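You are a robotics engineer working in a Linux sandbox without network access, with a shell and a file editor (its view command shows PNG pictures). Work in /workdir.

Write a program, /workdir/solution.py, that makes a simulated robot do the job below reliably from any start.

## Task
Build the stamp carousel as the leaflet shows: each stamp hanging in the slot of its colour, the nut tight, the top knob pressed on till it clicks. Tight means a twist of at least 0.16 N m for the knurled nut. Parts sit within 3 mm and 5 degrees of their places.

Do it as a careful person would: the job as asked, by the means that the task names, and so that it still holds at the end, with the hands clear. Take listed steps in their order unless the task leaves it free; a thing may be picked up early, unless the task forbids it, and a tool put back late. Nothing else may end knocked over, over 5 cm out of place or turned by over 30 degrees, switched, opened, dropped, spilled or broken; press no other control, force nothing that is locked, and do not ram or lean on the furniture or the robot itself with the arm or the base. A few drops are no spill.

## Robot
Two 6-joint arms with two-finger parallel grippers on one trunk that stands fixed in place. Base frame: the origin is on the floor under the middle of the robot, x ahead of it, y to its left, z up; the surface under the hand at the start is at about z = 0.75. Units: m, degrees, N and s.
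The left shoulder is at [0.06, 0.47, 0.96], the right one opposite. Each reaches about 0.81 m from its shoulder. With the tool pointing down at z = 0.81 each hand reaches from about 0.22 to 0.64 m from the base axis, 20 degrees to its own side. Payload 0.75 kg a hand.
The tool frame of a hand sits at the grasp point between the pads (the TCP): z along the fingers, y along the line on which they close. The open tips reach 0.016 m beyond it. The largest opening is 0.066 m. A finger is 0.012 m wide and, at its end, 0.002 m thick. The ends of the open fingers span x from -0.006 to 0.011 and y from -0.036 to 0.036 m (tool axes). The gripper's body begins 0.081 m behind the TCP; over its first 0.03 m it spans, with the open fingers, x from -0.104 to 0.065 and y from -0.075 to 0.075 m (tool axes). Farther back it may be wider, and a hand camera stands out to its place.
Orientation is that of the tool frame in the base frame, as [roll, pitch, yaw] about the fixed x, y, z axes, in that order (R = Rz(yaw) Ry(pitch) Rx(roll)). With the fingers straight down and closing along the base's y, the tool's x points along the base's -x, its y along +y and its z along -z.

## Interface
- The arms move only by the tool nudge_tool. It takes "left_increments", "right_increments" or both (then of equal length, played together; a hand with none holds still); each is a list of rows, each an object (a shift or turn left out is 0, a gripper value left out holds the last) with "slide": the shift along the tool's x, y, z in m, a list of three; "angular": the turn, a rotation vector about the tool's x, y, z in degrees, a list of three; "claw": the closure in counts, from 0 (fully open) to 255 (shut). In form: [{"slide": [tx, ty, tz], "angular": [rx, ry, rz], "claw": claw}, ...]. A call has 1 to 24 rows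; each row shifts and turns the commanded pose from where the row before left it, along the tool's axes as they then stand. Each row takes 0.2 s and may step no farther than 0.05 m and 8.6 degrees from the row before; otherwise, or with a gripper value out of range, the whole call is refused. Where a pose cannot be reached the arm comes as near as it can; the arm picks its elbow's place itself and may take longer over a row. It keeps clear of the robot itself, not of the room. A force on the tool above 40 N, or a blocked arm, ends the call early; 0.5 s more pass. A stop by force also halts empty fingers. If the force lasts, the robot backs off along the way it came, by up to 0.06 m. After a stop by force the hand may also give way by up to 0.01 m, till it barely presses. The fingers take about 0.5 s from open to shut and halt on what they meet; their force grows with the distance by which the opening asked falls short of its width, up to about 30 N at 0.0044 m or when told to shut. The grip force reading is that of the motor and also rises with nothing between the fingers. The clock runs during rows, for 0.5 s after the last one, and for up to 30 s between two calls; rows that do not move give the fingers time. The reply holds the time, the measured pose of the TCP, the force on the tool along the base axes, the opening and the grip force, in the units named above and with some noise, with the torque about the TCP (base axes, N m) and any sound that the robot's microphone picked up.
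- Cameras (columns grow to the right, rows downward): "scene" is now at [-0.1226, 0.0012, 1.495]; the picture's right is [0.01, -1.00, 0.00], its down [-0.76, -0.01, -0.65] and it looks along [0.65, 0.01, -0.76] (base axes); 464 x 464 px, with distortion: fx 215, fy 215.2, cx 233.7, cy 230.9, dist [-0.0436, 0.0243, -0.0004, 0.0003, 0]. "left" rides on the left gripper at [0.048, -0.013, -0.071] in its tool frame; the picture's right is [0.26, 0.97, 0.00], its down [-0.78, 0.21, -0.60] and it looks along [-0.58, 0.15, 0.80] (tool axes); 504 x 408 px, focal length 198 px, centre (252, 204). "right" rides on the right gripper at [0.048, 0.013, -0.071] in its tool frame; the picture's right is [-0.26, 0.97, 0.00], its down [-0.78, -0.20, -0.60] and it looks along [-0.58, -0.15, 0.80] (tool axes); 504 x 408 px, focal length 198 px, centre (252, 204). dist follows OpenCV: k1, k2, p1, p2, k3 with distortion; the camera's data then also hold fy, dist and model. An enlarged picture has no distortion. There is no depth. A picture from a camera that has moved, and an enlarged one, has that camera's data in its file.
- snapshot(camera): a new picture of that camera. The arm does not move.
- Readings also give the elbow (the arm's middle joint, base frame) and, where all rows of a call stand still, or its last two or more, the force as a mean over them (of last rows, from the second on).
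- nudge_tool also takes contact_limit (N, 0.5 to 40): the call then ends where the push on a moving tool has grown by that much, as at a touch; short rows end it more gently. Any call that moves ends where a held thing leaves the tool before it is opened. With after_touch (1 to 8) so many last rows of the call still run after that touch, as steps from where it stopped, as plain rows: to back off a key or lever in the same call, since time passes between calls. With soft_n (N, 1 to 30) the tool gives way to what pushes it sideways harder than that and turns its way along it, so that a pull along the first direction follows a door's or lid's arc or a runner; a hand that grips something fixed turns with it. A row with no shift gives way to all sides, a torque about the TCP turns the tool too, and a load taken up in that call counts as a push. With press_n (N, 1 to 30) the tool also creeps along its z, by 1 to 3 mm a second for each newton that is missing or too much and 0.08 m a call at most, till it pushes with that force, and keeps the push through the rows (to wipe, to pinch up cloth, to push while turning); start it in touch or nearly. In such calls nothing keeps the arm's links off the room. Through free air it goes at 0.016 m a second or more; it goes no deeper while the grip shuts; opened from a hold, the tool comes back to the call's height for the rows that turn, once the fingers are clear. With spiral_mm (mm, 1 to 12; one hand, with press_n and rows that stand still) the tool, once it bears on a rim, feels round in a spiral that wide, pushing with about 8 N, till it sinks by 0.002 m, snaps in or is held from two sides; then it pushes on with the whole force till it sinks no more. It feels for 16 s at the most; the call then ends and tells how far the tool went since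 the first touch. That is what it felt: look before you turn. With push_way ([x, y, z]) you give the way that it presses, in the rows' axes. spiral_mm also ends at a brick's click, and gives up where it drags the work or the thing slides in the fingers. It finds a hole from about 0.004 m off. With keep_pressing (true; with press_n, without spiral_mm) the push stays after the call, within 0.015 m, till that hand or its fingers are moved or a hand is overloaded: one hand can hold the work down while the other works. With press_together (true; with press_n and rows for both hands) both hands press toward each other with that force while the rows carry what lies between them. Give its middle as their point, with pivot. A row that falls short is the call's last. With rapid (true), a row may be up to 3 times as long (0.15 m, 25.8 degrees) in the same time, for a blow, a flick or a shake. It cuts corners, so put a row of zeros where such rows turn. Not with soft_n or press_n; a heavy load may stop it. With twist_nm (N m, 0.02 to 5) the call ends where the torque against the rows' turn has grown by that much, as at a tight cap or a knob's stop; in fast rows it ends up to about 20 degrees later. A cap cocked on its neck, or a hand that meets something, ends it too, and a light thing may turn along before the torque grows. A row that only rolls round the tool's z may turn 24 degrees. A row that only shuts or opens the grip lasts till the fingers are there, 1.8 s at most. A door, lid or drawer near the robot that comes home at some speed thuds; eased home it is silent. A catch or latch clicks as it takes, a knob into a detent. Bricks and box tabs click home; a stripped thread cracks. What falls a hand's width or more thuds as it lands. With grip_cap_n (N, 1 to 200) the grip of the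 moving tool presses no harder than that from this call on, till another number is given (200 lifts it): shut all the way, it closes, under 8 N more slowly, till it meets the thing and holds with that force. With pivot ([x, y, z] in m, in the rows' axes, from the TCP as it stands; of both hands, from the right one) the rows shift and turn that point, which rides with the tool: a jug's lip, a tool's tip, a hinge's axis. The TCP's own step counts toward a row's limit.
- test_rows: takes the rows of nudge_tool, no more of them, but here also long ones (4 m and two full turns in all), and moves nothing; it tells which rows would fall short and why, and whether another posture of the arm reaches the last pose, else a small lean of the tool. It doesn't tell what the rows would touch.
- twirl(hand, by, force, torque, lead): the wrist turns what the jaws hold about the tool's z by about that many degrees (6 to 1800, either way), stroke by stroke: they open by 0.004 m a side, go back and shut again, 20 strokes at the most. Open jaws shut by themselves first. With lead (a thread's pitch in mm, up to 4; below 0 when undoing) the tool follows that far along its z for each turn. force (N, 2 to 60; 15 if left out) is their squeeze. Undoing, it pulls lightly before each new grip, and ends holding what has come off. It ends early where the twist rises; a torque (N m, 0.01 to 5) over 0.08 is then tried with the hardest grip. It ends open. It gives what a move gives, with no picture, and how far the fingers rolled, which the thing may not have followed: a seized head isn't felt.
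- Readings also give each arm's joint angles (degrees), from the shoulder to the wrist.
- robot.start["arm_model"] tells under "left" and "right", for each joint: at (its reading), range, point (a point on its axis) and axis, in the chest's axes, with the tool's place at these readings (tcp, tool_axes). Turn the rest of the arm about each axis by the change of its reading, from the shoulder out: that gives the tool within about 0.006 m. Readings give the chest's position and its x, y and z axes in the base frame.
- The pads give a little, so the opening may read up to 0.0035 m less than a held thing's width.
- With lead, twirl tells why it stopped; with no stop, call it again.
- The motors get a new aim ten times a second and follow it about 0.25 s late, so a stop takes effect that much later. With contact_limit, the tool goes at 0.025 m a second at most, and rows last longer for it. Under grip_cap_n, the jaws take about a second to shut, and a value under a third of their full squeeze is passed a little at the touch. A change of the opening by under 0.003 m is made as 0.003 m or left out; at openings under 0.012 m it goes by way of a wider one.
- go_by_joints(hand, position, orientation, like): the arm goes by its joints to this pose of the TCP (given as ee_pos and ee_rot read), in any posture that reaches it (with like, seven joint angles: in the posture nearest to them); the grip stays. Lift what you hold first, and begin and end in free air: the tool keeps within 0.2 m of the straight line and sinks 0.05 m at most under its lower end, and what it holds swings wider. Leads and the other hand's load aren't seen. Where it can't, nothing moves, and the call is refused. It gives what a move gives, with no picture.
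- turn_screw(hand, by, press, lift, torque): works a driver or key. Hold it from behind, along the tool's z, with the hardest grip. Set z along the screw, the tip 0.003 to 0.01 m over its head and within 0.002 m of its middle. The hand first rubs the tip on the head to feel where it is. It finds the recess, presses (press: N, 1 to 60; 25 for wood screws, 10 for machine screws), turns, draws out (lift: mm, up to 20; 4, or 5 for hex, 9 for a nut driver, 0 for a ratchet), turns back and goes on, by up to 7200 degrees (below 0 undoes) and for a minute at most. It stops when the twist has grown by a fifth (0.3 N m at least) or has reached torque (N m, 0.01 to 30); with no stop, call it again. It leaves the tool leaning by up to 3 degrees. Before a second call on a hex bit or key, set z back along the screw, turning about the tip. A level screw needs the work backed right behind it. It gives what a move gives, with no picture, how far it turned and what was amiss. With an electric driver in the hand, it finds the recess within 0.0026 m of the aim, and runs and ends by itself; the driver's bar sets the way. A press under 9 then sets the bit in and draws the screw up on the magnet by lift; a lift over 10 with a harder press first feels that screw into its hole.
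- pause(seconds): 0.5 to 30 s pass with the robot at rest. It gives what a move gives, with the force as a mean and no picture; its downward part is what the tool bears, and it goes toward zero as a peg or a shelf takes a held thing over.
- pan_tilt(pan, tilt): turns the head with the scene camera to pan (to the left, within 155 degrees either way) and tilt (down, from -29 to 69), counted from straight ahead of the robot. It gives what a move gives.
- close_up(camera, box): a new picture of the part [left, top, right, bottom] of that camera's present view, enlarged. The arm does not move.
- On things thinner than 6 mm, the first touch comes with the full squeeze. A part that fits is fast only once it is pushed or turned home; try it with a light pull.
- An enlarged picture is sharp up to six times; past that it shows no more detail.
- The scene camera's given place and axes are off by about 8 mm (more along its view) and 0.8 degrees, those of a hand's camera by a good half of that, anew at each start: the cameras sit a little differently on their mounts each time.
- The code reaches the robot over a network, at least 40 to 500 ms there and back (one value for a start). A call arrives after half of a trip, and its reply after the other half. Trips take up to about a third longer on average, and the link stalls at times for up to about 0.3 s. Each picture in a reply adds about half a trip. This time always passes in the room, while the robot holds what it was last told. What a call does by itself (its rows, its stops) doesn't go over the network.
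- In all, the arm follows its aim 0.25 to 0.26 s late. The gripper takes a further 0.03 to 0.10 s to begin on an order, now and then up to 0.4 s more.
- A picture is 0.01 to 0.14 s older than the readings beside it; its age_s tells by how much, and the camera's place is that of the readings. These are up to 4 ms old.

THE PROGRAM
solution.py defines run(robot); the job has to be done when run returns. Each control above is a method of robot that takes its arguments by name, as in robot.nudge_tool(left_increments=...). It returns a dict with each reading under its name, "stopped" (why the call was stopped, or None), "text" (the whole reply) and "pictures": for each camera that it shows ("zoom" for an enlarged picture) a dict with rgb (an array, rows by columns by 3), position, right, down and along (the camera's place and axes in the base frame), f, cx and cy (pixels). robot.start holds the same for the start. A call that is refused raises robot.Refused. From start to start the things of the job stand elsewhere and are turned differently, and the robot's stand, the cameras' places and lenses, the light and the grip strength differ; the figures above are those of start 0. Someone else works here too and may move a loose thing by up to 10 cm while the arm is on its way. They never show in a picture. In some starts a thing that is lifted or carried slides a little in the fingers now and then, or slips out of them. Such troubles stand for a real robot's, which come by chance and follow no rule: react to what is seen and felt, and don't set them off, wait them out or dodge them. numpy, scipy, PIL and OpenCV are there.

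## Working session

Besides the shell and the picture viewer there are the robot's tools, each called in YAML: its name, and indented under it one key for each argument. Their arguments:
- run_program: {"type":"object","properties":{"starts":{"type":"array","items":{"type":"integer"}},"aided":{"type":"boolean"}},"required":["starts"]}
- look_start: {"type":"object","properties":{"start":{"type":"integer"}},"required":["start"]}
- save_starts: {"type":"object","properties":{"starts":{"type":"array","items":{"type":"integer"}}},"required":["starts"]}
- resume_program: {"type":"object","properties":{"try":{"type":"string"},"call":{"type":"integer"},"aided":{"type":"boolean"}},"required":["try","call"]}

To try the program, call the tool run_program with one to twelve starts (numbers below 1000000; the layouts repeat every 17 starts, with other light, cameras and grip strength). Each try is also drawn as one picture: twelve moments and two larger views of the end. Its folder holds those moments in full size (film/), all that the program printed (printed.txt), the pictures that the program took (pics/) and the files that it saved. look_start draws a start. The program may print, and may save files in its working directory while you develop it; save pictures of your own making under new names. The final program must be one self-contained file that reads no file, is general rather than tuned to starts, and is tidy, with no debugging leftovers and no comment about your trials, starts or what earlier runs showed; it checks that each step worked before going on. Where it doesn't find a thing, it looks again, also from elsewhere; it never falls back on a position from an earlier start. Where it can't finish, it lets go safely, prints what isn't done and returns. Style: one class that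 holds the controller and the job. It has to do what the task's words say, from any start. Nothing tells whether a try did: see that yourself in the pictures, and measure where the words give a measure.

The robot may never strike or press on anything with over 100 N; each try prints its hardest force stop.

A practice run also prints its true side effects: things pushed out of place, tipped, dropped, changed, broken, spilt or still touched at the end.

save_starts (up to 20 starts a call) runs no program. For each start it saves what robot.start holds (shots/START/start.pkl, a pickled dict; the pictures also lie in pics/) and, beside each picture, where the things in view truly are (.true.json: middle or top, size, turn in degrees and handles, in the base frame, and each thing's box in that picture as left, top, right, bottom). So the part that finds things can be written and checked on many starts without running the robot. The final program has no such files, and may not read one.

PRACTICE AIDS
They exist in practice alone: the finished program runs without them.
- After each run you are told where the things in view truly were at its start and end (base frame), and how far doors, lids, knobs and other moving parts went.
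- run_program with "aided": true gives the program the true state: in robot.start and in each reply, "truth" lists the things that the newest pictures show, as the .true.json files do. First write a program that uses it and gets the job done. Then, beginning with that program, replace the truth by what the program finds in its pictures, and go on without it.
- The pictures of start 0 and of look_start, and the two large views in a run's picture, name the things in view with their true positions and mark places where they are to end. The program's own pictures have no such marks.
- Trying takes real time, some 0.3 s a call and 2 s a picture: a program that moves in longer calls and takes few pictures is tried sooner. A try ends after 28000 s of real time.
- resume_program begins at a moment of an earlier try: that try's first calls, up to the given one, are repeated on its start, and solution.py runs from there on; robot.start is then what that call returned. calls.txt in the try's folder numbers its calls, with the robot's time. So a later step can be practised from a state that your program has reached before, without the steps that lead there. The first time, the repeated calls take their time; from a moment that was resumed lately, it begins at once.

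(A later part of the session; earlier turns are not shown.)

```bash
cd /workdir; cat dev/src/30_vision.py dev/src/40_calib.py
```

```text
    # ------------------------------------------------------------------ pictures

    def make_view(self, eye, picture):
        view = Record(eye=eye, rgb=picture["rgb"], maps={}, f=picture["f"],
                      things=[Record(**vars(thing)) for thing in self.things.values()],
                      centre=np.array([picture["cx"], picture["cy"]]),
                      given=(np.array(picture["position"]),
                             self.frame([picture[key] for key in ("right", "down", "along")])))
        if eye is not self.head:
            rotation = view.given[1] @ eye.mount[1].T
            view.q = self.joints_at(eye, view.given[0] - rotation @ eye.mount[0], rotation, eye.q)
            view.width = eye.width
        self.place_camera(view)
        return view

    def place_camera(self, view):
        eye = view.eye
        if eye is self.head:
            view.tool, mount = (np.zeros(3), np.eye(3)), view.given
        else:
            view.tool, mount = self.tool(eye, view.q), eye.mount
        view.position = view.tool[0] + view.tool[1] @ (mount[0] + eye.errors[-6:-3])
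        view.rotation = view.tool[1] @ self.spin(eye.errors[-3:]) @ mount[1]

    @staticmethod
    def project(view, points):
        local = (points - view.position) @ view.rotation
        return view.centre + view.f * local[..., :2] / np.maximum(local[..., 2:], 1e-3)

    def look(self, eye, point=None, size=None):
        """A new picture; with a point, enlarged so that it shows size metres around it."""
        if point is None:
            return self.make_view(eye, self.robot.snapshot(camera=eye.name)["pictures"][eye.name])
        whole = eye.lens
        if eye is not self.head:
            whole.q = eye.q
        self.place_camera(whole)
        extent = np.array(whole.rgb.shape[1::-1])
        corners = self.project(whole, point + size * np.vstack([np.eye(3), -np.eye(3)]))
        part = np.clip(np.max(np.ptp(corners, axis=0) / extent), 1 / 6, 1)
        middle = (corners.min(axis=0) + corners.max(axis=0)) / 2
        corner = np.clip(middle - part * extent / 2, 0, (1 - part) * extent)
        box = [int(round(value)) for value in np.r_[corner, corner + part * extent]]
        return self.make_view(eye, self.robot.close_up(camera=eye.name, box=box)["pictures"]["zoom"])

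    @staticmethod
    def layer(view, level):
        """The smoothed picture at 1 / 2**level of its size, and the size of its grain."""
        if ("layer", level) not in view.maps:
            image = view.rgb.astype(np.float32)
            if level:
                image = cv2.resize(image, None, fx=0.5 ** level, fy=0.5 ** level, interpolation=cv2.INTER_AREA)
            image = cv2.GaussianBlur(image, (0, 0), 0.7)
            grain = np.median(np.linalg.norm(image[::3, 2::3] - image[::3, :-2:3], axis=2)) / 2
            view.maps["layer", level] = image, 1.5 * grain + 0.5
        return view.maps["layer", level]

    def grain_map(self, view, level):
        """Strength and doubled direction of the picture's edges, as one complex number a pixel."""
        if ("edges", level) not in view.maps:
            image, grain = self.layer(view, level)
            slope = (cv2.Sobel(image, cv2.CV_32F, 1, 0) + 1j * cv2.Sobel(image, cv2.CV_32F, 0, 1)) / 8
            edges = (slope ** 2).sum(axis=2) / ((np.abs(slope) ** 2).sum(axis=2) + grain ** 2)
            edges[[0, -1]] = edges[:, [0, -1]] = 0
            view.maps["edges", level] = edges.astype(np.complex64)
        return view.maps["edges", level]

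    def colour_at(self, view, points, percentile=50):
        """The colour at these points, or None if too few of them are in sight."""
        seen = self.in_sight(view, points)
        if seen.sum() < 10:
            return None
        column, row = self.project(view, points[seen]).astype(int).T
        return np.percentile(view.rgb[row, column], percentile, axis=0) + 1

    @staticmethod
    def tint(colours):
        return (colours + 6) / (colours + 6).sum(axis=-1, keepdims=True)

    def paint(self, thing, count=24):
        """Points that show a thing's colour: on its top, or within that end if it is not upright."""
        radius, height = np.array(self.PAINT[thing.kind]) * MM
        if thing.rotation[2, 2] < 0.7:
            radius, height = 0.7 * radius, height - 0.8 * radius
        angle = np.arange(count) * 2 * np.pi / count
        return thing.position + np.c_[radius * np.cos(angle), radius * np.sin(angle), [height] * count] @ thing.rotation.T

    # ------------------------------------------------------------------ outlines

    @staticmethod
    def circle(radius, height, spacing=1.2 * MM, centre=(0, 0), span=(0, 2 * np.pi)):
        count = int(np.clip(radius * (span[1] - span[0]) / spacing, 6, 90))
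        angle = span[0] + (np.arange(count) + 0.5) * (span[1] - span[0]) / count
        cos, sin, zero = np.cos(angle), np.sin(angle), np.zeros(count)
        return (np.c_[centre[0] + radius * cos, centre[1] + radius * sin, zero + height],
                np.c_[-sin, cos, zero])

    def make_shape(self, kind):
        solids, rings = (np.array(part, float) * MM for part in self.PARTS[kind])
        bulk = solids = solids.reshape(-1, 4)
        curves = [self.circle(*ring) for ring in rings]
        if kind in self.DISCS:
            disc, top = self.DISCS[kind], self.PLATE * MM
            rim, seat, slot = disc.rim * MM, disc.seat * MM, self.SLOT * MM
            along = np.linspace(seat + MM, rim - 4 * MM, 4)
            petal = [self.circle(rim, top, 5 * MM, span=(9 * MM / rim, np.pi / 3 - 9 * MM / rim)),
                     self.circle(disc.dot * MM, top, 2.5 * MM, (disc.ring * MM, 0)),
                     self.circle(slot, top, 2.5 * MM, (seat, 0), (np.pi / 2, 1.5 * np.pi))]
            petal += [(np.c_[along, [side] * 4, [top] * 4], np.tile([1.0, 0, 0], (4, 1))) for side in (-slot, slot)]
            bulk = np.vstack([solids, [rim, 0, top, 0]])
            for k in range(6):
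                turn = self.spin(UP * k * np.pi / 3).T
                curves += [(points @ turn, tangents @ turn) for points, tangents in petal]
        return Record(solids=solids, bulk=bulk, curves=curves, radius=max([*bulk[:, 0], *(ring[0] for ring in rings)]),
                      height=solids[:, 2].max(initial=0))

    @staticmethod
    def behind(points, eye, solids):
        """Which of the points one of these cylinders hides from the eye."""
        ray = eye - points
        rise = np.where(np.abs(ray[:, 2]) < 1e-9, 1e-9, ray[:, 2])
        nearest = -(points[:, :2] * ray[:, :2]).sum(axis=1) / np.maximum((ray[:, :2] ** 2).sum(axis=1), 1e-12)
        hidden = np.zeros(len(points), bool)
        for radius, bottom, top, fillet in solids:
            inset = 0.1 * MM + 0.32 * fillet
            enter, leave = np.sort([(bottom + inset - points[:, 2]) / rise, (top - inset - points[:, 2]) / rise], axis=0)
            enter, leave = np.maximum(enter, 0), np.minimum(leave, 1)
            closest = points[:, :2] + np.clip(nearest, enter, leave)[:, None] * ray[:, :2]
            hidden |= (enter < leave) & (np.linalg.norm(closest, axis=1) < radius - inset)
        return hidden

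    def outline(self, shape, eye):
        """Points and tangents of the edges that an eye sees of a shape, all in the shape's axes."""
        curves = list(shape.curves)
        bearing, distance = np.arctan2(eye[1], eye[0]), np.hypot(eye[0], eye[1])
        for radius, bottom, top, fillet in shape.solids:
            for height, facing in ((bottom + fillet, -1), (top - fillet, 1)):
                points, tangents = self.circle(radius - fillet, height, 1.5 * MM * (1 - fillet / radius))
                outward = self.cross(tangents, UP)
                normal = self.unit(self.cross(tangents, eye - points))
                normal *= np.sign((normal * (outward + facing * UP)).sum(axis=1))[:, None]
                rim = ((normal * outward).sum(axis=1) >= 0) & (normal[:, 2] * facing >= 0)
                normal[~rim] = self.unit(outward + facing * UP)[~rim]
                keep = rim | (facing * (eye[2] - height) > 0 and fillet < MM)
                curves.append(((points + fillet * normal)[keep], tangents[keep]))
            if distance > 1.2 * radius:
                count = int(np.clip((top - bottom - 2 * fillet) * distance / np.linalg.norm(eye) / (1.5 * MM), 1, 45))
                heights = np.linspace(bottom + fillet, top - fillet, count + 2)[1:-1]
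                for side in bearing + np.array([-1, 1]) * np.arccos(radius / distance):
                    curves.append((np.c_[np.tile(radius * np.array([np.cos(side), np.sin(side)]), (count, 1)), heights],
                                   np.tile(UP, (count, 1))))
        points, tangents = (np.vstack(part) for part in zip(*curves))
        seen = ~self.behind(points, eye, shape.solids)
        return points[seen], tangents[seen]

    def in_sight(self, view, points):
        """Which points lie in the picture and not behind the camera's own fingers."""
        pixels = self.project(view, points)
        seen = np.all((pixels > 3) & (pixels < np.array(view.rgb.shape[1::-1]) - 3), axis=1)
        seen &= (points - view.position) @ view.rotation[:, 2] > 0.02
        if view.eye is self.head:
            return seen
        eye = (view.position - view.tool[0]) @ view.tool[1]
        ends = (points - view.tool[0]) @ view.tool[1]
        for side in (-1, 1):
            normals = self.FINGER[:, :3] * [1, side, 1]
            bounds = self.FINGER[:, 3] * MM + self.FINGER[:, 1] * view.width / 2
            room, speed = bounds - normals @ eye, (ends - eye) @ normals.T
            reach = room / np.where(np.abs(speed) < 1e-9, 1e-9, speed)
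            enter = np.where(speed < 0, reach, 0).max(axis=1)
            leave = np.where(speed >= 0, reach, 1).min(axis=1)
            seen &= enter >= np.minimum(leave, 1)
        return seen

    def visible(self, view, thing, points):
        """Which points of the thing are in sight and behind no other part."""
        seen = self.in_sight(view, points)
        ray = self.middle(thing) - view.position
        for other in view.things:
            shape, lever = self.shapes[other.kind], self.middle(other) - view.position
            aside = np.linalg.norm(self.cross(lever, self.unit(ray)))
            reach = sum(np.hypot(each.radius, each.height / 2) for each in (shape, self.shapes[thing.kind]))
            if other.name != thing.name and other.place != "lost" and aside < reach:
                seen &= ~self.behind((points - other.position) @ other.rotation,
                                     (view.position - other.position) @ other.rotation, shape.bulk)
        return seen

    def middle(self, thing):
        return thing.position + thing.rotation[:, 2] * self.shapes[thing.kind].height / 2

    def contour(self, view, thing):
        """The thing's visible edge points, and the direction in which each is measured."""
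        points, tangents = self.outline(self.shapes[thing.kind], (view.position - thing.position) @ thing.rotation)
        points = thing.position + points @ thing.rotation.T
        across = self.unit(self.cross(points - view.position, tangents @ thing.rotation.T))
        return points, across

    def edges(self, view, thing, reach):
        """Finds the picture's edges within reach of the thing's outline.

        Returns how each moves with the thing's shift and turn, its offset, its strength and the pixel size.
        """
        points, across = self.contour(view, thing)
        seen = self.visible(view, thing, points)
        if seen.sum() < 8:
            return None
        points, across = points[seen], across[seen]
        normal = (across @ view.rotation)[:, :2]
        pixel = (points - view.position) @ view.rotation[:, 2] * np.linalg.norm(normal, axis=1) / view.f
        normal = self.unit(normal)
        size = np.median(pixel)
        reach = max(reach, 1.6 * size)
        level = int(np.clip(np.log2(reach / size / 3), 0, 3))
        image, grain = self.layer(view, level)
        steps = np.linspace(-1.2, 1.2, 25) * reach
        spots = (self.project(view, points)[:, None] + steps[:, None] * (normal / pixel[:, None])[:, None]) / 2 ** level
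        profile = sum(cv2.remap(image, (spots - 0.5 + side * normal[:, None, ::-1] * [1, -1]).astype(np.float32), None,
                                cv2.INTER_CUBIC, borderMode=cv2.BORDER_REPLICATE) for side in (-1, 0, 1)) / 3
        step = steps[1] - steps[0]
        slope = np.linalg.norm(profile[:, 2:] - profile[:, :-2], axis=2) * (pixel * 2 ** level / (2 * step))[:, None]
        before, peak, after = slope[:, :-2], slope[:, 1:-1], slope[:, 2:]
        merit = (peak >= before) * (peak > after) * peak / (peak + 3 * grain) * np.exp(-(steps[2:-2] / reach) ** 2)
        best = np.arange(len(points)), merit.argmax(axis=1)
        before, peak, after = before[best], peak[best], after[best]
        offset = steps[2:-2][best[1]] + step * np.clip((after - before) / (2 * (2 * peak - before - after) + 1e-9), -1, 1)
        strength = (merit[best] > 0) * peak ** 2 / (peak ** 2 + grain ** 2)
        return np.c_[across, self.cross(points - thing.position, across)], offset, strength, size

    def fit(self, views, thing, shift=(3, 3, 0.5), turn=(0, 0, 0), reaches=(2.0, 1.2, 0.7, 0.6), axes=np.eye(3)):
        """A copy of the thing, moved onto its edges. It may shift and turn by about so many mm and degrees."""
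        found = Record(**vars(thing))
        both = np.kron(np.eye(2), axes)
        prior = both / (np.r_[np.array(shift) * MM, np.array(turn) * DEG] + 1e-6) ** 2 @ both.T
        for reach in np.array(reaches) * MM:
            sightings = [self.edges(view, found, reach) for view in views]
            used = [view for view, edges in zip(views, sightings) if edges]
            sightings = [edges for edges in sightings if edges]
            if not sightings:
                found.quality = found.support = 0
                return found
            rows, offset, strength = (np.concatenate(part) for part in list(zip(*sightings))[:3])
            pixel = np.concatenate([np.full(len(edges[1]), edges[3]) for edges in sightings])
            moved = np.r_[found.position - thing.position, self.angle_of(found.rotation @ thing.rotation.T)]
            scale, step = np.maximum(0.35 * reach, 0.5 * pixel), np.zeros(6)
            for _ in range(4):
                weight = strength / (1 + ((offset - rows @ step) / scale) ** 2) ** 2 / (3 * scale) ** 2
                step = np.linalg.solve((rows.T * weight) @ rows + prior, rows.T @ (weight * offset) - prior @ moved)
            found.position, found.rotation = found.position + step[:3], self.spin(step[3:]) @ found.rotation
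        found.support = len(offset)
        found.quality = np.mean([self.match(view, found) for view in used])
        return found

    def match(self, view, thing):
        return self.evidence(view, thing, np.zeros((1, 3)), 0.7 * MM, True)[0]

    def evidence(self, view, thing, shifts, step, masked=False):
        """How well the thing's outline matches the picture at each of these shifts, from -1 to 1."""
        points, across = self.contour(view, thing)
        pick = np.flatnonzero(self.visible(view, thing, points)) if masked else np.arange(len(points))
        if len(pick) < 8:
            return np.zeros(len(shifts))
        pick = pick[np.linspace(0, len(pick) - 1, min(len(pick), 110)).astype(int)]
        normal = across[pick] @ view.rotation
        normal = normal[:, 0] - 1j * normal[:, 1]
        local = ((points[pick] - view.position) @ view.rotation).astype(np.float32)
        level = int(np.clip(np.log2(step * view.f / max(local[:, 2].mean(), 0.02)) + 0.2, 0, 3))
        edges = self.grain_map(view, level)
        moved = (shifts @ view.rotation).astype(np.float32)
        scale = np.float32(view.f / 2 ** level) / np.maximum(local[:, 2] + moved[:, 2:], np.float32(0.02))
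        column, row = (np.clip((local[:, k] + moved[:, k:k + 1]) * scale + np.float32(view.centre[k] / 2 ** level),
                               0, edges.shape[1 - k] - 1).astype(np.int32) for k in (0, 1))
        pattern = ((normal / np.abs(normal)) ** 2 / len(pick)).astype(np.complex64)
        return (edges.ravel()[row * edges.shape[1] + column] @ pattern).real

    @staticmethod
    def grid(radius, step):
        line = np.arange(-round(radius / step), round(radius / step) + 1) * step
        return np.stack([*np.meshgrid(line, line, indexing="ij"), np.zeros((len(line),) * 2)], axis=-1)

    @staticmethod
    def make_thing(kind, position, name=None, place="desk", **more):
        return Record(kind=kind, name=name or kind, position=np.array(position, float), rotation=np.eye(3),
                      quality=0, support=0, place=place, **more)

    @staticmethod
    def moved(thing, shift):
        return Record(**{**vars(thing), "position": thing.position + shift})

    def resting(self, kind, spot, level, lean=0.0, yaw=0.0, name=None):
        """A part on a surface, its middle above the spot and its top leaning by lean toward the bearing yaw."""
        thing = self.make_thing(kind, [0, 0, 0], name)
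        thing.rotation = self.spin(UP * yaw) @ self.spin([0, lean, 0])
        lowest = min([(height + fillet * side) * np.cos(lean) - (radius - fillet) * abs(np.sin(lean)) - fillet
                      for radius, bottom, top, fillet in self.shapes[kind].solids
                      for height, side in ((bottom, 1), (top, -1))] + [0])
        thing.position = np.r_[spot - self.middle(thing)[:2], level - lowest]
        return thing

    def sweep(self, views, model, low, high, count, step=1.5 * MM, taken=()):
        """The best places in a rectangle of the desk for a part that rests at the origin, away from the taken things."""
        shape = self.shapes[model.kind]
        distance = min(np.linalg.norm(view.position - np.r_[(low + high) / 2, self.DESK]) for view in views)
        patch = self.grid(min(0.09 * distance, np.max(high - low) / 2), step)
        pitch = len(patch) * step
        centres = [np.arange(low[k] + pitch / 2, high[k] + pitch / 2, pitch) for k in (0, 1)]
        scores = np.zeros((len(centres[0]), len(centres[1]), *patch.shape[:2]), np.float32)
        for i, j in np.ndindex(*scores.shape[:2]):
            thing = self.moved(model, [centres[0][i], centres[1][j], 0])
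            spots = self.middle(thing) + patch.reshape(-1, 3)
            total, seen = np.zeros(len(spots)), np.zeros(len(spots))
            for view in views:
                inside = self.in_sight(view, spots)
                if inside.any():
                    total[inside] += np.maximum(self.evidence(view, thing, patch.reshape(-1, 3)[inside], step), 0) ** 3
                    seen += inside
            scores[i, j] = np.cbrt(total / np.maximum(seen, 1)).reshape(patch.shape[:2])
        scores = scores.transpose(0, 2, 1, 3).reshape(len(centres[0]) * len(patch), -1)
        origin = np.array([centres[0][0], centres[1][0], 0]) + patch[0, 0]
        for other in taken:
            i, j = (self.middle(other) - origin)[:2] / step
            cv2.circle(scores, (int(j), int(i)), int((self.shapes[other.kind].radius + shape.radius / 2) / step), 0, -1)
        places = []
        for _ in range(count):
            i, j = np.unravel_index(scores.argmax(), scores.shape)
            places.append(self.moved(model, origin + [i * step, j * step, 0]))
            places[-1].score = scores[i, j]
            cv2.circle(scores, (int(j), int(i)), int(min(shape.radius, 20 * MM) / step), 0, -1)
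        return places

    def search(self, views, thing, radius, step=1.0 * MM, yaws=(0,)):
        """A copy of the thing at its best match within radius, turned by one of the yaws."""
        shifts = self.grid(radius, step).reshape(-1, 3)
        best = Record(score=-1)
        for yaw in yaws:
            trial = Record(**vars(thing))
            trial.rotation = self.spin(UP * yaw) @ thing.rotation
            scores = np.mean([self.evidence(view, trial, shifts, step, radius < 12 * MM) for view in views], axis=0)
            trial.position, trial.score = thing.position + shifts[scores.argmax()], scores.max()
            best = max(best, trial, key=lambda found: found.score)
        return best

    # ------------------------------------------------------------------ calibration

    def make_marks(self, views):
        """Landmarks: the top of each stamp and each dot of the discs, with the tint that these views show."""
        marks = []
        for thing in self.things.values():
            if thing.kind == "stamp":
                marks.append(self.make_thing("cap", thing.position + UP * self.shapes["stamp"].height, thing.name,
                                             level=self.TRAY + 51 * MM, play=2.5 * MM))
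            elif thing.kind in self.DISCS:
                marks += [self.make_thing("dot", self.slot_point(thing, slot, self.DISCS[thing.kind].ring), thing.name,
                                          level=self.TRAY + self.PLATE * MM, play=0.1 * MM) for slot in range(6)]
        for mark in marks:
            mark.view = self.seeing(views, mark)[0]
            mark.tint = self.tint(self.colour_at(mark.view, self.paint(mark)))
        return marks

    def sighting(self, view, mark, position, doubt):
        local = (position - view.position) @ view.rotation
        return Record(view=view, mark=mark, ray=self.unit(local), doubt=np.hypot(doubt, 0.2 * local[2] / view.f))

    def match_marks(self, view, marks, radius):
        """Where the view shows the marks: all shift alike within radius, each by its outline and its tint."""
        step, slack = 1.5 * MM, 7
        shifts = self.grid(radius, step)
        flat, image, maps = shifts.reshape(-1, 3), self.layer(view, 0)[0], []
        for mark in marks:
            pixels = self.project(view, self.paint(mark, 6) + flat[:, None]).astype(np.float32)
            tints = self.tint(cv2.remap(image, pixels, None, cv2.INTER_NEAREST).mean(axis=1))
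            alike = np.exp(-(np.linalg.norm(tints - mark.tint, axis=1) / 0.13) ** 2)
            maps.append((np.maximum(self.evidence(view, mark, flat, step), 0) * alike).reshape(shifts.shape[:2]))
        disc = cv2.getStructuringElement(cv2.MORPH_ELLIPSE, (2 * slack + 1,) * 2)
        total = sum(cv2.dilate(scores.astype(np.float32), disc) ** 2 for scores in maps)
        near = np.linalg.norm(shifts - flat[cv2.GaussianBlur(total, (0, 0), 3).argmax()], axis=2) <= (slack + 3) * step
        return [(mark, mark.position + shifts[near][scores[near].argmax()])
                for mark, scores in zip(marks, maps) if scores[near].max() > 0.3]

    def sight_marks(self, view, marks, radius=0):
        """The directions in which a view sees the marks, looked for within radius."""
        seen = [mark for mark, inside in zip(marks, self.in_sight(view, np.array([m.position for m in marks])))
                if inside and self.unit(view.position - mark.position)[2] > 0.25]
        guesses = self.match_marks(view, seen, radius) if radius and seen else [(mark, mark.position) for mark in seen]
        sightings = []
        for mark, position in guesses:
            found = self.fit([view], self.make_thing(mark.kind, position, mark.name), (3, 3, 3),
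                             reaches=(1.8, 1.0, 0.7) if radius else (1.0, 0.7))
            if found.quality > 0.5 and found.support > 0.75 * len(self.contour(view, found)[0]):
                sightings.append(self.sighting(view, mark, found.position, 0.15 * MM))
        return sightings

    def camera_motion(self, view):
        """How the camera shifts and turns with each of its eye's errors."""
        motion = np.kron(np.eye(2), view.tool[1])
        if view.eye is self.head:
            return motion
        arm = view.eye
        joints = self.jacobian(view.position, *self.chain(arm, view.q + self.bend(arm, view.q))[2:])
        return np.hstack([joints, (joints * self.load(arm, view.q))[:, [1, 2, 4]], motion])

    def adjust(self, sightings, marks, tolerances=(8, 4, 2, 1.5, 1.5)):
        """Finds the errors of the arms and cameras, and the marks' places, that explain the sightings."""
        eyes = self.arms + [self.head]
        columns, size = {}, 0
        for item, count in [(eye, len(eye.errors)) for eye in eyes] + [(mark, 3) for mark in marks]:
            columns[id(item)], size = slice(size, size + count), size + count
        views = list({id(sighting.view): sighting.view for sighting in sightings}.values())
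        spread = np.concatenate([eye.spread for eye in eyes] + [[1, 1, mark.play] for mark in marks])
        for tolerance in tolerances:
            motions = {id(view): self.camera_motion(view) for view in views}
            rows, misses = np.zeros((len(sightings), 3, size)), np.zeros((len(sightings), 3))
            for row, miss, sighting in zip(rows, misses, sightings):
                view, mark = sighting.view, sighting.mark
                ray, lever = view.rotation @ sighting.ray, mark.position - view.position
                across = (np.eye(3) - np.outer(ray, ray)) / sighting.doubt
                motion = motions[id(view)]
                miss[:] = across @ lever
                row[:, columns[id(mark)]] = across
                row[:, columns[id(view.eye)]] = -across @ (motion[:3] + self.cross(motion[3:].T, lever).T)
                sighting.miss = np.linalg.norm(miss) * sighting.doubt
            prior = np.concatenate([eye.errors for eye in eyes] + [[0, 0, m.position[2] - m.level] for m in marks])
            rows, step = rows.reshape(-1, size), np.zeros(size)
            for stage in (4, 2, 1):
                left = np.linalg.norm(misses + (rows @ step).reshape(-1, 3), axis=1)
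                weighted = rows.T * np.repeat(1 / (1 + (left / (stage * tolerance)) ** 2), 3)
                step = -np.linalg.solve(weighted @ rows + np.diag(spread ** -2), weighted @ misses.ravel() + prior / spread ** 2)
            for eye in eyes:
                eye.errors += step[columns[id(eye)]]
            for mark in marks:
                mark.position = mark.position + step[columns[id(mark)]]
            for view in views:
                self.place_camera(view)
```

```bash
cd /workdir; cat dev/src/50_survey.py
```

```text
    # ------------------------------------------------------------------ finding the parts

    def overview(self, rows=(-0.45, -0.18, 0.09, 0.36, 0.6)):
        """Enlarged pictures of the desk from the scene camera, with the hands out of the way."""
        for arm in self.arms:
            self.park(arm)
        return [self.look(self.head, np.array([0.43, y, self.DESK + 0.03]), 0.17) for y in rows]

    def seeing(self, views, thing, count=8):
        """The sharpest of the views that have the thing's middle in sight."""
        middle = self.middle(thing)
        return sorted((view for view in views if self.in_sight(view, middle[None])[0]),
                      key=lambda view: np.linalg.norm(middle - view.position) / view.f)[:count]

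    def find_disc(self, views, kind, low, high):
        """The likeliest places of a disc in a rectangle of the desk, the best first."""
        discs = []
        for place in self.sweep(views, self.make_thing(kind + " rim", UP * self.TRAY), low, high, 2):
            near = self.seeing(views, place)
            if near:
                disc = self.search(near, self.make_thing(kind, place.position), 3 * MM, yaws=np.arange(0, 60, 2) * DEG)
                discs.append(self.fit(near, disc, (3, 3, 2), (0, 0, 3)))
        return sorted(discs, key=lambda disc: -disc.quality)

    def slot_point(self, disc, slot, radius):
        """The point on a disc's top that lies radius mm from its middle, on the line of this slot."""
        angle = slot * np.pi / 3
        return disc.position + disc.rotation @ np.array([radius * np.cos(angle), radius * np.sin(angle), self.PLATE]) * MM

    def viewpoint(self, arm, point, tilt=0, turn=0, distance=0.1, room=0.03):
        """A pose from which the hand's camera sees the point, clear of the parts and as close to the wish as can be."""
        points, cylinders = self.carried(arm), self.obstacles()
        for ease in (1, 0.8, 0.6, 0.4, 0.2, 0):
            pose = self.within_reach(arm, self.pose(arm, point, self.bare(tilt * ease, distance), turn), 0)
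            while self.clearance([pose], points, cylinders, self.RIM) < room:
                pose.point[2] += 0.01
                pose = self.within_reach(arm, pose, 0)
            if self.comfortable(arm, pose):
                break
        return pose

    def find_landmarks(self, views):
        """Finds the stamps, the discs and the foot in the scene camera's pictures."""
        low, high = np.array([0.18, -0.6]), np.array([0.7, 0.72])
        for number, stamp in enumerate(self.sweep(views, self.make_thing("stamp", UP * (self.TRAY - MM)), low, high, 12)):
            stamp.name = f"stamp {number}"
            self.things[stamp.name] = self.fit(self.seeing(views, stamp), stamp, (3, 3, 1))
        for kind in self.DISCS:
            self.things[kind] = self.find_disc(views, kind, low, high)[0]
        self.things["foot"] = self.sweep(views, self.make_thing("foot", UP * self.DESK), low, high, 1)[0]

    def calibrate(self):
        """Shows each hand's camera the landmarks with the wrist turned and tilted in many ways."""
        self.survey = self.overview()
        self.find_landmarks(self.survey)
        marks = self.make_marks(self.survey)
        sightings = [self.sighting(mark.view, mark, mark.position, MM) for mark in marks]
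        tour = [(0, 0, 0.15), (15, 0, 0.11), (5, 35, 0.12), (0, 75, 0.12), (30, 35, 0.12), (38, 0, 0.12),
                (30, -35, 0.12), (0, -70, 0.12), (-12, 0, 0.12)]
        for arm in self.arms:
            spots = np.array(sorted((mark.position for mark in marks), key=lambda p: np.linalg.norm(p - arm.shoulder)))
            stops = [(spots[:12].mean(axis=0), *wish) for wish in tour]
            stops += [(spots[:2].mean(axis=0), 0, 0, 0.1), (spots[9:12].mean(axis=0), 30, 0, 0.09)]
            for number, (point, *wish) in enumerate(stops):
                self.travel(arm, self.viewpoint(arm, point, *wish, room=0.04), margin=0.03)
                self.survey.append(self.look(arm))
                sightings += self.sight_marks(self.survey[-1], marks, 0.04 if number else 0.08)
                self.adjust(sightings, marks, (8, 3))
                self.survey.append(self.look(arm, point, 0.1))
            self.park(arm)
        for _ in range(3):
            for view in self.survey:
                self.place_camera(view)
            sightings = [found for view in self.survey for found in self.sight_marks(view, marks)]
            self.adjust(sightings, marks)
            self.level_marks(marks, sightings)
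        self.name_parts(marks)

    def level_marks(self, marks, sightings):
        """Ties each well seen stamp to the surface that it stands on."""
        for mark in marks:
            if mark.kind == "cap" and sum(sighting.mark is mark for sighting in sightings) > 5:
                base = mark.position[2] - 52 * MM
                level = min((self.DESK, self.TRAY), key=lambda z: abs(z - base))
                if abs(level - base) < 1.8 * MM:
                    mark.level, mark.play = level + 52 * MM, 0.15 * MM

    def shade(self, views, thing):
        """The logarithm of a thing's colour against white, from the views with the least glare on it."""
        shades = []
        for view in views:
            colour = self.colour_at(view, self.paint(thing)[self.visible(view, thing, self.paint(thing))])
            if colour is not None and thing.kind == "stamp":
                label = np.vstack([self.circle(radius * MM, 52 * MM)[0] for radius in (2, 3, 4, 6)])
                white = self.colour_at(view, thing.position + label @ thing.rotation.T, 85)
                shades += [np.log((colour + 5) / (white + 5))] if white is not None else []
            elif colour is not None:
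                shades.append(np.log((colour + 5) / self.WHITE))
        return np.percentile(shades, 25, axis=0) if shades else np.full(3, np.nan)

    def unlike(self, shades, names):
        """How far shades are from the colours of these names; a change of brightness counts less than one of hue."""
        gap = shades - np.log(np.array([self.COLOURS[name] for name in names]) / 100)
        return np.nan_to_num(np.linalg.norm(gap - 0.5 * gap.mean(axis=-1, keepdims=True), axis=-1), nan=0.6)

    def name_slots(self, views, disc):
        """Turns the disc by whole slots, so that its first slot is that of its first colour."""
        model = self.DISCS[disc.kind]
        shades = np.array([self.shade(views, self.make_thing("dot", self.slot_point(disc, slot, model.ring), disc.name))
                           for slot in range(6)])
        seen, costs = ~np.isnan(shades[:, 0]), []
        for first in range(6):
            colours = np.roll(model.colours, first)[seen]
            light = np.median(shades[seen] - np.log([self.COLOURS[colour] for colour in colours]) + np.log(100), axis=0)
            costs.append(np.minimum(self.unlike(shades[seen] - light, colours), 0.6).sum())
        disc.rotation = disc.rotation @ self.spin(UP * np.argmin(costs) * np.pi / 3)

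    def name_parts(self, marks):
        """Gives the stamps and the slots their colours, and all landmarks their calibrated places."""
        caps, stamps = [mark for mark in marks if mark.kind == "cap"], []
        for cap in caps:
            stamps.append(self.things.pop(cap.name))
            stamps[-1].position = cap.position - UP * self.shapes["stamp"].height
        for view in self.survey:
            view.things = stamps
        colours = [colour for model in self.DISCS.values() for colour in model.colours]
        shades = np.array([self.shade([view for view in self.seeing(self.survey, stamp, 30)
                                       if self.match(view, stamp) > 0.3], stamp) for stamp in stamps])
        for row, column in zip(*linear_sum_assignment(self.unlike(shades[:, None], colours) ** 2)):
            stamps[row].name = colours[column]
            self.things[colours[column]] = stamps[row]
        scene = [view for view in self.survey if view.eye is self.head]
        for name in (*self.DISCS, "foot"):
            thing = self.things[name]
            thing.position[2] = self.TRAY if name in self.DISCS else self.DESK
            thing = self.search(self.seeing(scene, thing), thing, 0.04)
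            views = self.seeing(self.survey, thing)
            self.things[name] = self.fit(views, thing, (2, 2, 0.2), (0, 0, 3 * (name in self.DISCS)))
            if name in self.DISCS:
                self.name_slots(views, self.things[name])

    def kind_of(self, name):
        return name if name in self.PARTS else "stamp"

    def stances(self, name, spot, level, leans, step):
        """The part resting at a spot with each of these leans, toward bearings that are step degrees apart."""
        return [self.resting(self.kind_of(name), spot, level, lean * DEG, yaw * DEG, name)
                for lean in leans for yaw in (range(0, 360, step) if lean % 180 else [0])]

    def merit(self, views, thing):
        """How well the views agree with a fitted thing's outline and colour."""
        if thing.name not in self.COLOURS:
            return thing.quality
        return thing.quality - 0.3 * self.unlike(self.shade(views, thing), [thing.name])[0]

    def candidates(self, views, name, low, high, leans=(0,)):
        """Where in a rectangle of the desk the views show this part, the likeliest place first."""
        if name in self.DISCS:
            places = self.find_disc(views, name, low, high)
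        else:
            others = [thing for thing in self.things.values() if thing.name != name and thing.place != "lost"]
            places = [place for level in (self.TRAY, self.DESK) for model in self.stances(name, (0, 0), level, leans, 12)
                      for place in self.sweep(views, model, low, high, 5, 2 * MM, others)]
            places = [self.fit(self.seeing(views, place), place, (2, 2, 0.3), [6 * any(leans)] * 3)
                      for place in sorted(places, key=lambda place: -place.score)[:14]]
        merits, ranked = [self.merit(self.seeing(views, place), place) for place in places], []
        for index in np.argsort(merits)[::-1]:
            if merits[index] > 0.15 and all(np.linalg.norm(self.middle(places[index]) - self.middle(other)) > 0.015
                                            for other in ranked):
                ranked.append(places[index])
        return ranked

    def close_look(self, eye, thing, spare=8 * MM):
        shape = self.shapes[thing.kind]
        return self.look(eye, self.middle(thing), max(shape.radius, shape.height / 2) + spare)

    def confirm(self, views, thing, radius=7 * MM, tilt=0.0):
        """The thing as the views show it close to where it is expected, or None."""
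        disc = thing.kind in self.DISCS
        guess = self.search(views, thing, radius, yaws=np.arange(-30, 30, 2) * DEG if disc else (0,))
        found = self.fit(views, guess, (3, 3, 1), (tilt, tilt, 3 if disc else tilt))
        return found if found.quality > 0.45 else None

    def nearer(self, point):
        return min(self.arms, key=lambda arm: np.linalg.norm(point - arm.shoulder))

    def inspect(self, guess):
        """Looks at a place from two sides. Returns the part as it stands, leans or lies there, or None."""
        arm, views, middle = self.nearer(guess.position), [], self.middle(guess)
        self.open_to(arm, self.OPENING)
        for turn, tilt in ((40, 0), (-20, 15)):
            self.travel(arm, self.viewpoint(arm, middle, tilt, turn, 0.09))
            views.append(self.close_look(arm, guess, 0.016))
        if guess.kind in self.DISCS:
            found = self.confirm(views, guess, tilt=3)
            if found:
                self.name_slots(views, found)
            return found
        leans = (0, *self.FALLEN.get(guess.kind, ()), *[20, 160] * (guess.kind not in ("stamp", "long sleeve")))
        trials = [guess] + self.stances(guess.name, middle[:2], (self.DESK + self.TRAY) / 2, leans, 30)
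        trials = sorted((self.search(views, trial, 0.01, 1.5 * MM) for trial in trials), key=lambda trial: -trial.score)
        trials = [self.fit(views, trial, (3, 3, 3), (8, 8, 8), (3, 2, 1.2, 0.7, 0.6)) for trial in trials[:8]]
        found = max(trials, key=lambda trial: trial.quality + 0.04 * self.is_upright(trial))
        if self.is_upright(found):
            found.rotation = np.eye(3)
            found = self.fit(views, found, (2, 2, 2))
        found.place = "desk"
        return found if self.merit(views, found) > 0.4 else None

    @staticmethod
    def is_upright(thing):
        return thing.rotation[2, 2] > np.cos(8 * DEG)

    def scan(self, low, high):
        """Pictures of a rectangle of the desk, from the scene camera and then from the nearer hand."""
        for arm in self.arms:
            self.park(arm)
        counts = np.ceil((high - low) / 0.2).astype(int)
        spots = [np.r_[low + (np.array(cell) + 0.5) * (high - low) / counts, self.TRAY + 0.01] for cell in np.ndindex(*counts)]
        views = [self.look(self.head, spot, 0.11) for spot in spots]
        for spot in sorted(spots, key=lambda spot: spot[1]):
            arm = self.nearer(spot)
            self.travel(arm, self.viewpoint(arm, spot, 0, 0, 0.16), margin=0.03)
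            views.append(self.look(arm, spot, 0.11))
        return views

    def find(self, name):
        """Looks for a lost part where it last was, then around there, then all over the desk."""
        last, foot = self.things[name], self.things["foot"].position
        front, back = np.array([foot[0] - 0.26, -0.7]), np.array([foot[0] + 0.24, 0.7])
        found = self.inspect(last) if last.position[2] < self.ABOVE_PARTS - 0.02 else None
        for reach in (0.15, 0.4):
            if found:
                break
            low, high = np.maximum(last.position[:2] - reach, front), np.minimum(last.position[:2] + reach, back)
            views = self.scan(low, high)
            for leans in filter(None, [(0,), self.FALLEN.get(last.kind)]):
                if not found:
                    found = next(filter(None, map(self.inspect, self.candidates(views, name, low, high, leans)[:3])), None)
        if not found:
            raise RuntimeError(f"the {name} is nowhere to be seen")
        self.things[name] = found

    def find_small_parts(self):
        """Looks for the sleeves, the washer, the nut and the knob around the stamps."""
        stamps = np.array([thing.position[:2] for thing in self.things.values() if thing.kind == "stamp"])
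        views = [view for view in self.survey if view.eye is self.head]
        views += [view for view in self.survey if view.eye is self.right][::4]
        for name in ("long sleeve", "short sleeve", "washer", "nut", "knob"):
            places = self.candidates(views, name, stamps.min(axis=0) - [0.12, 0.24], stamps.max(axis=0) + 0.1)
            found = next(filter(None, map(self.inspect, places[:3])), None)
            self.things[name] = found or self.make_thing(name, np.r_[stamps.mean(axis=0), self.TRAY], place="lost")
```

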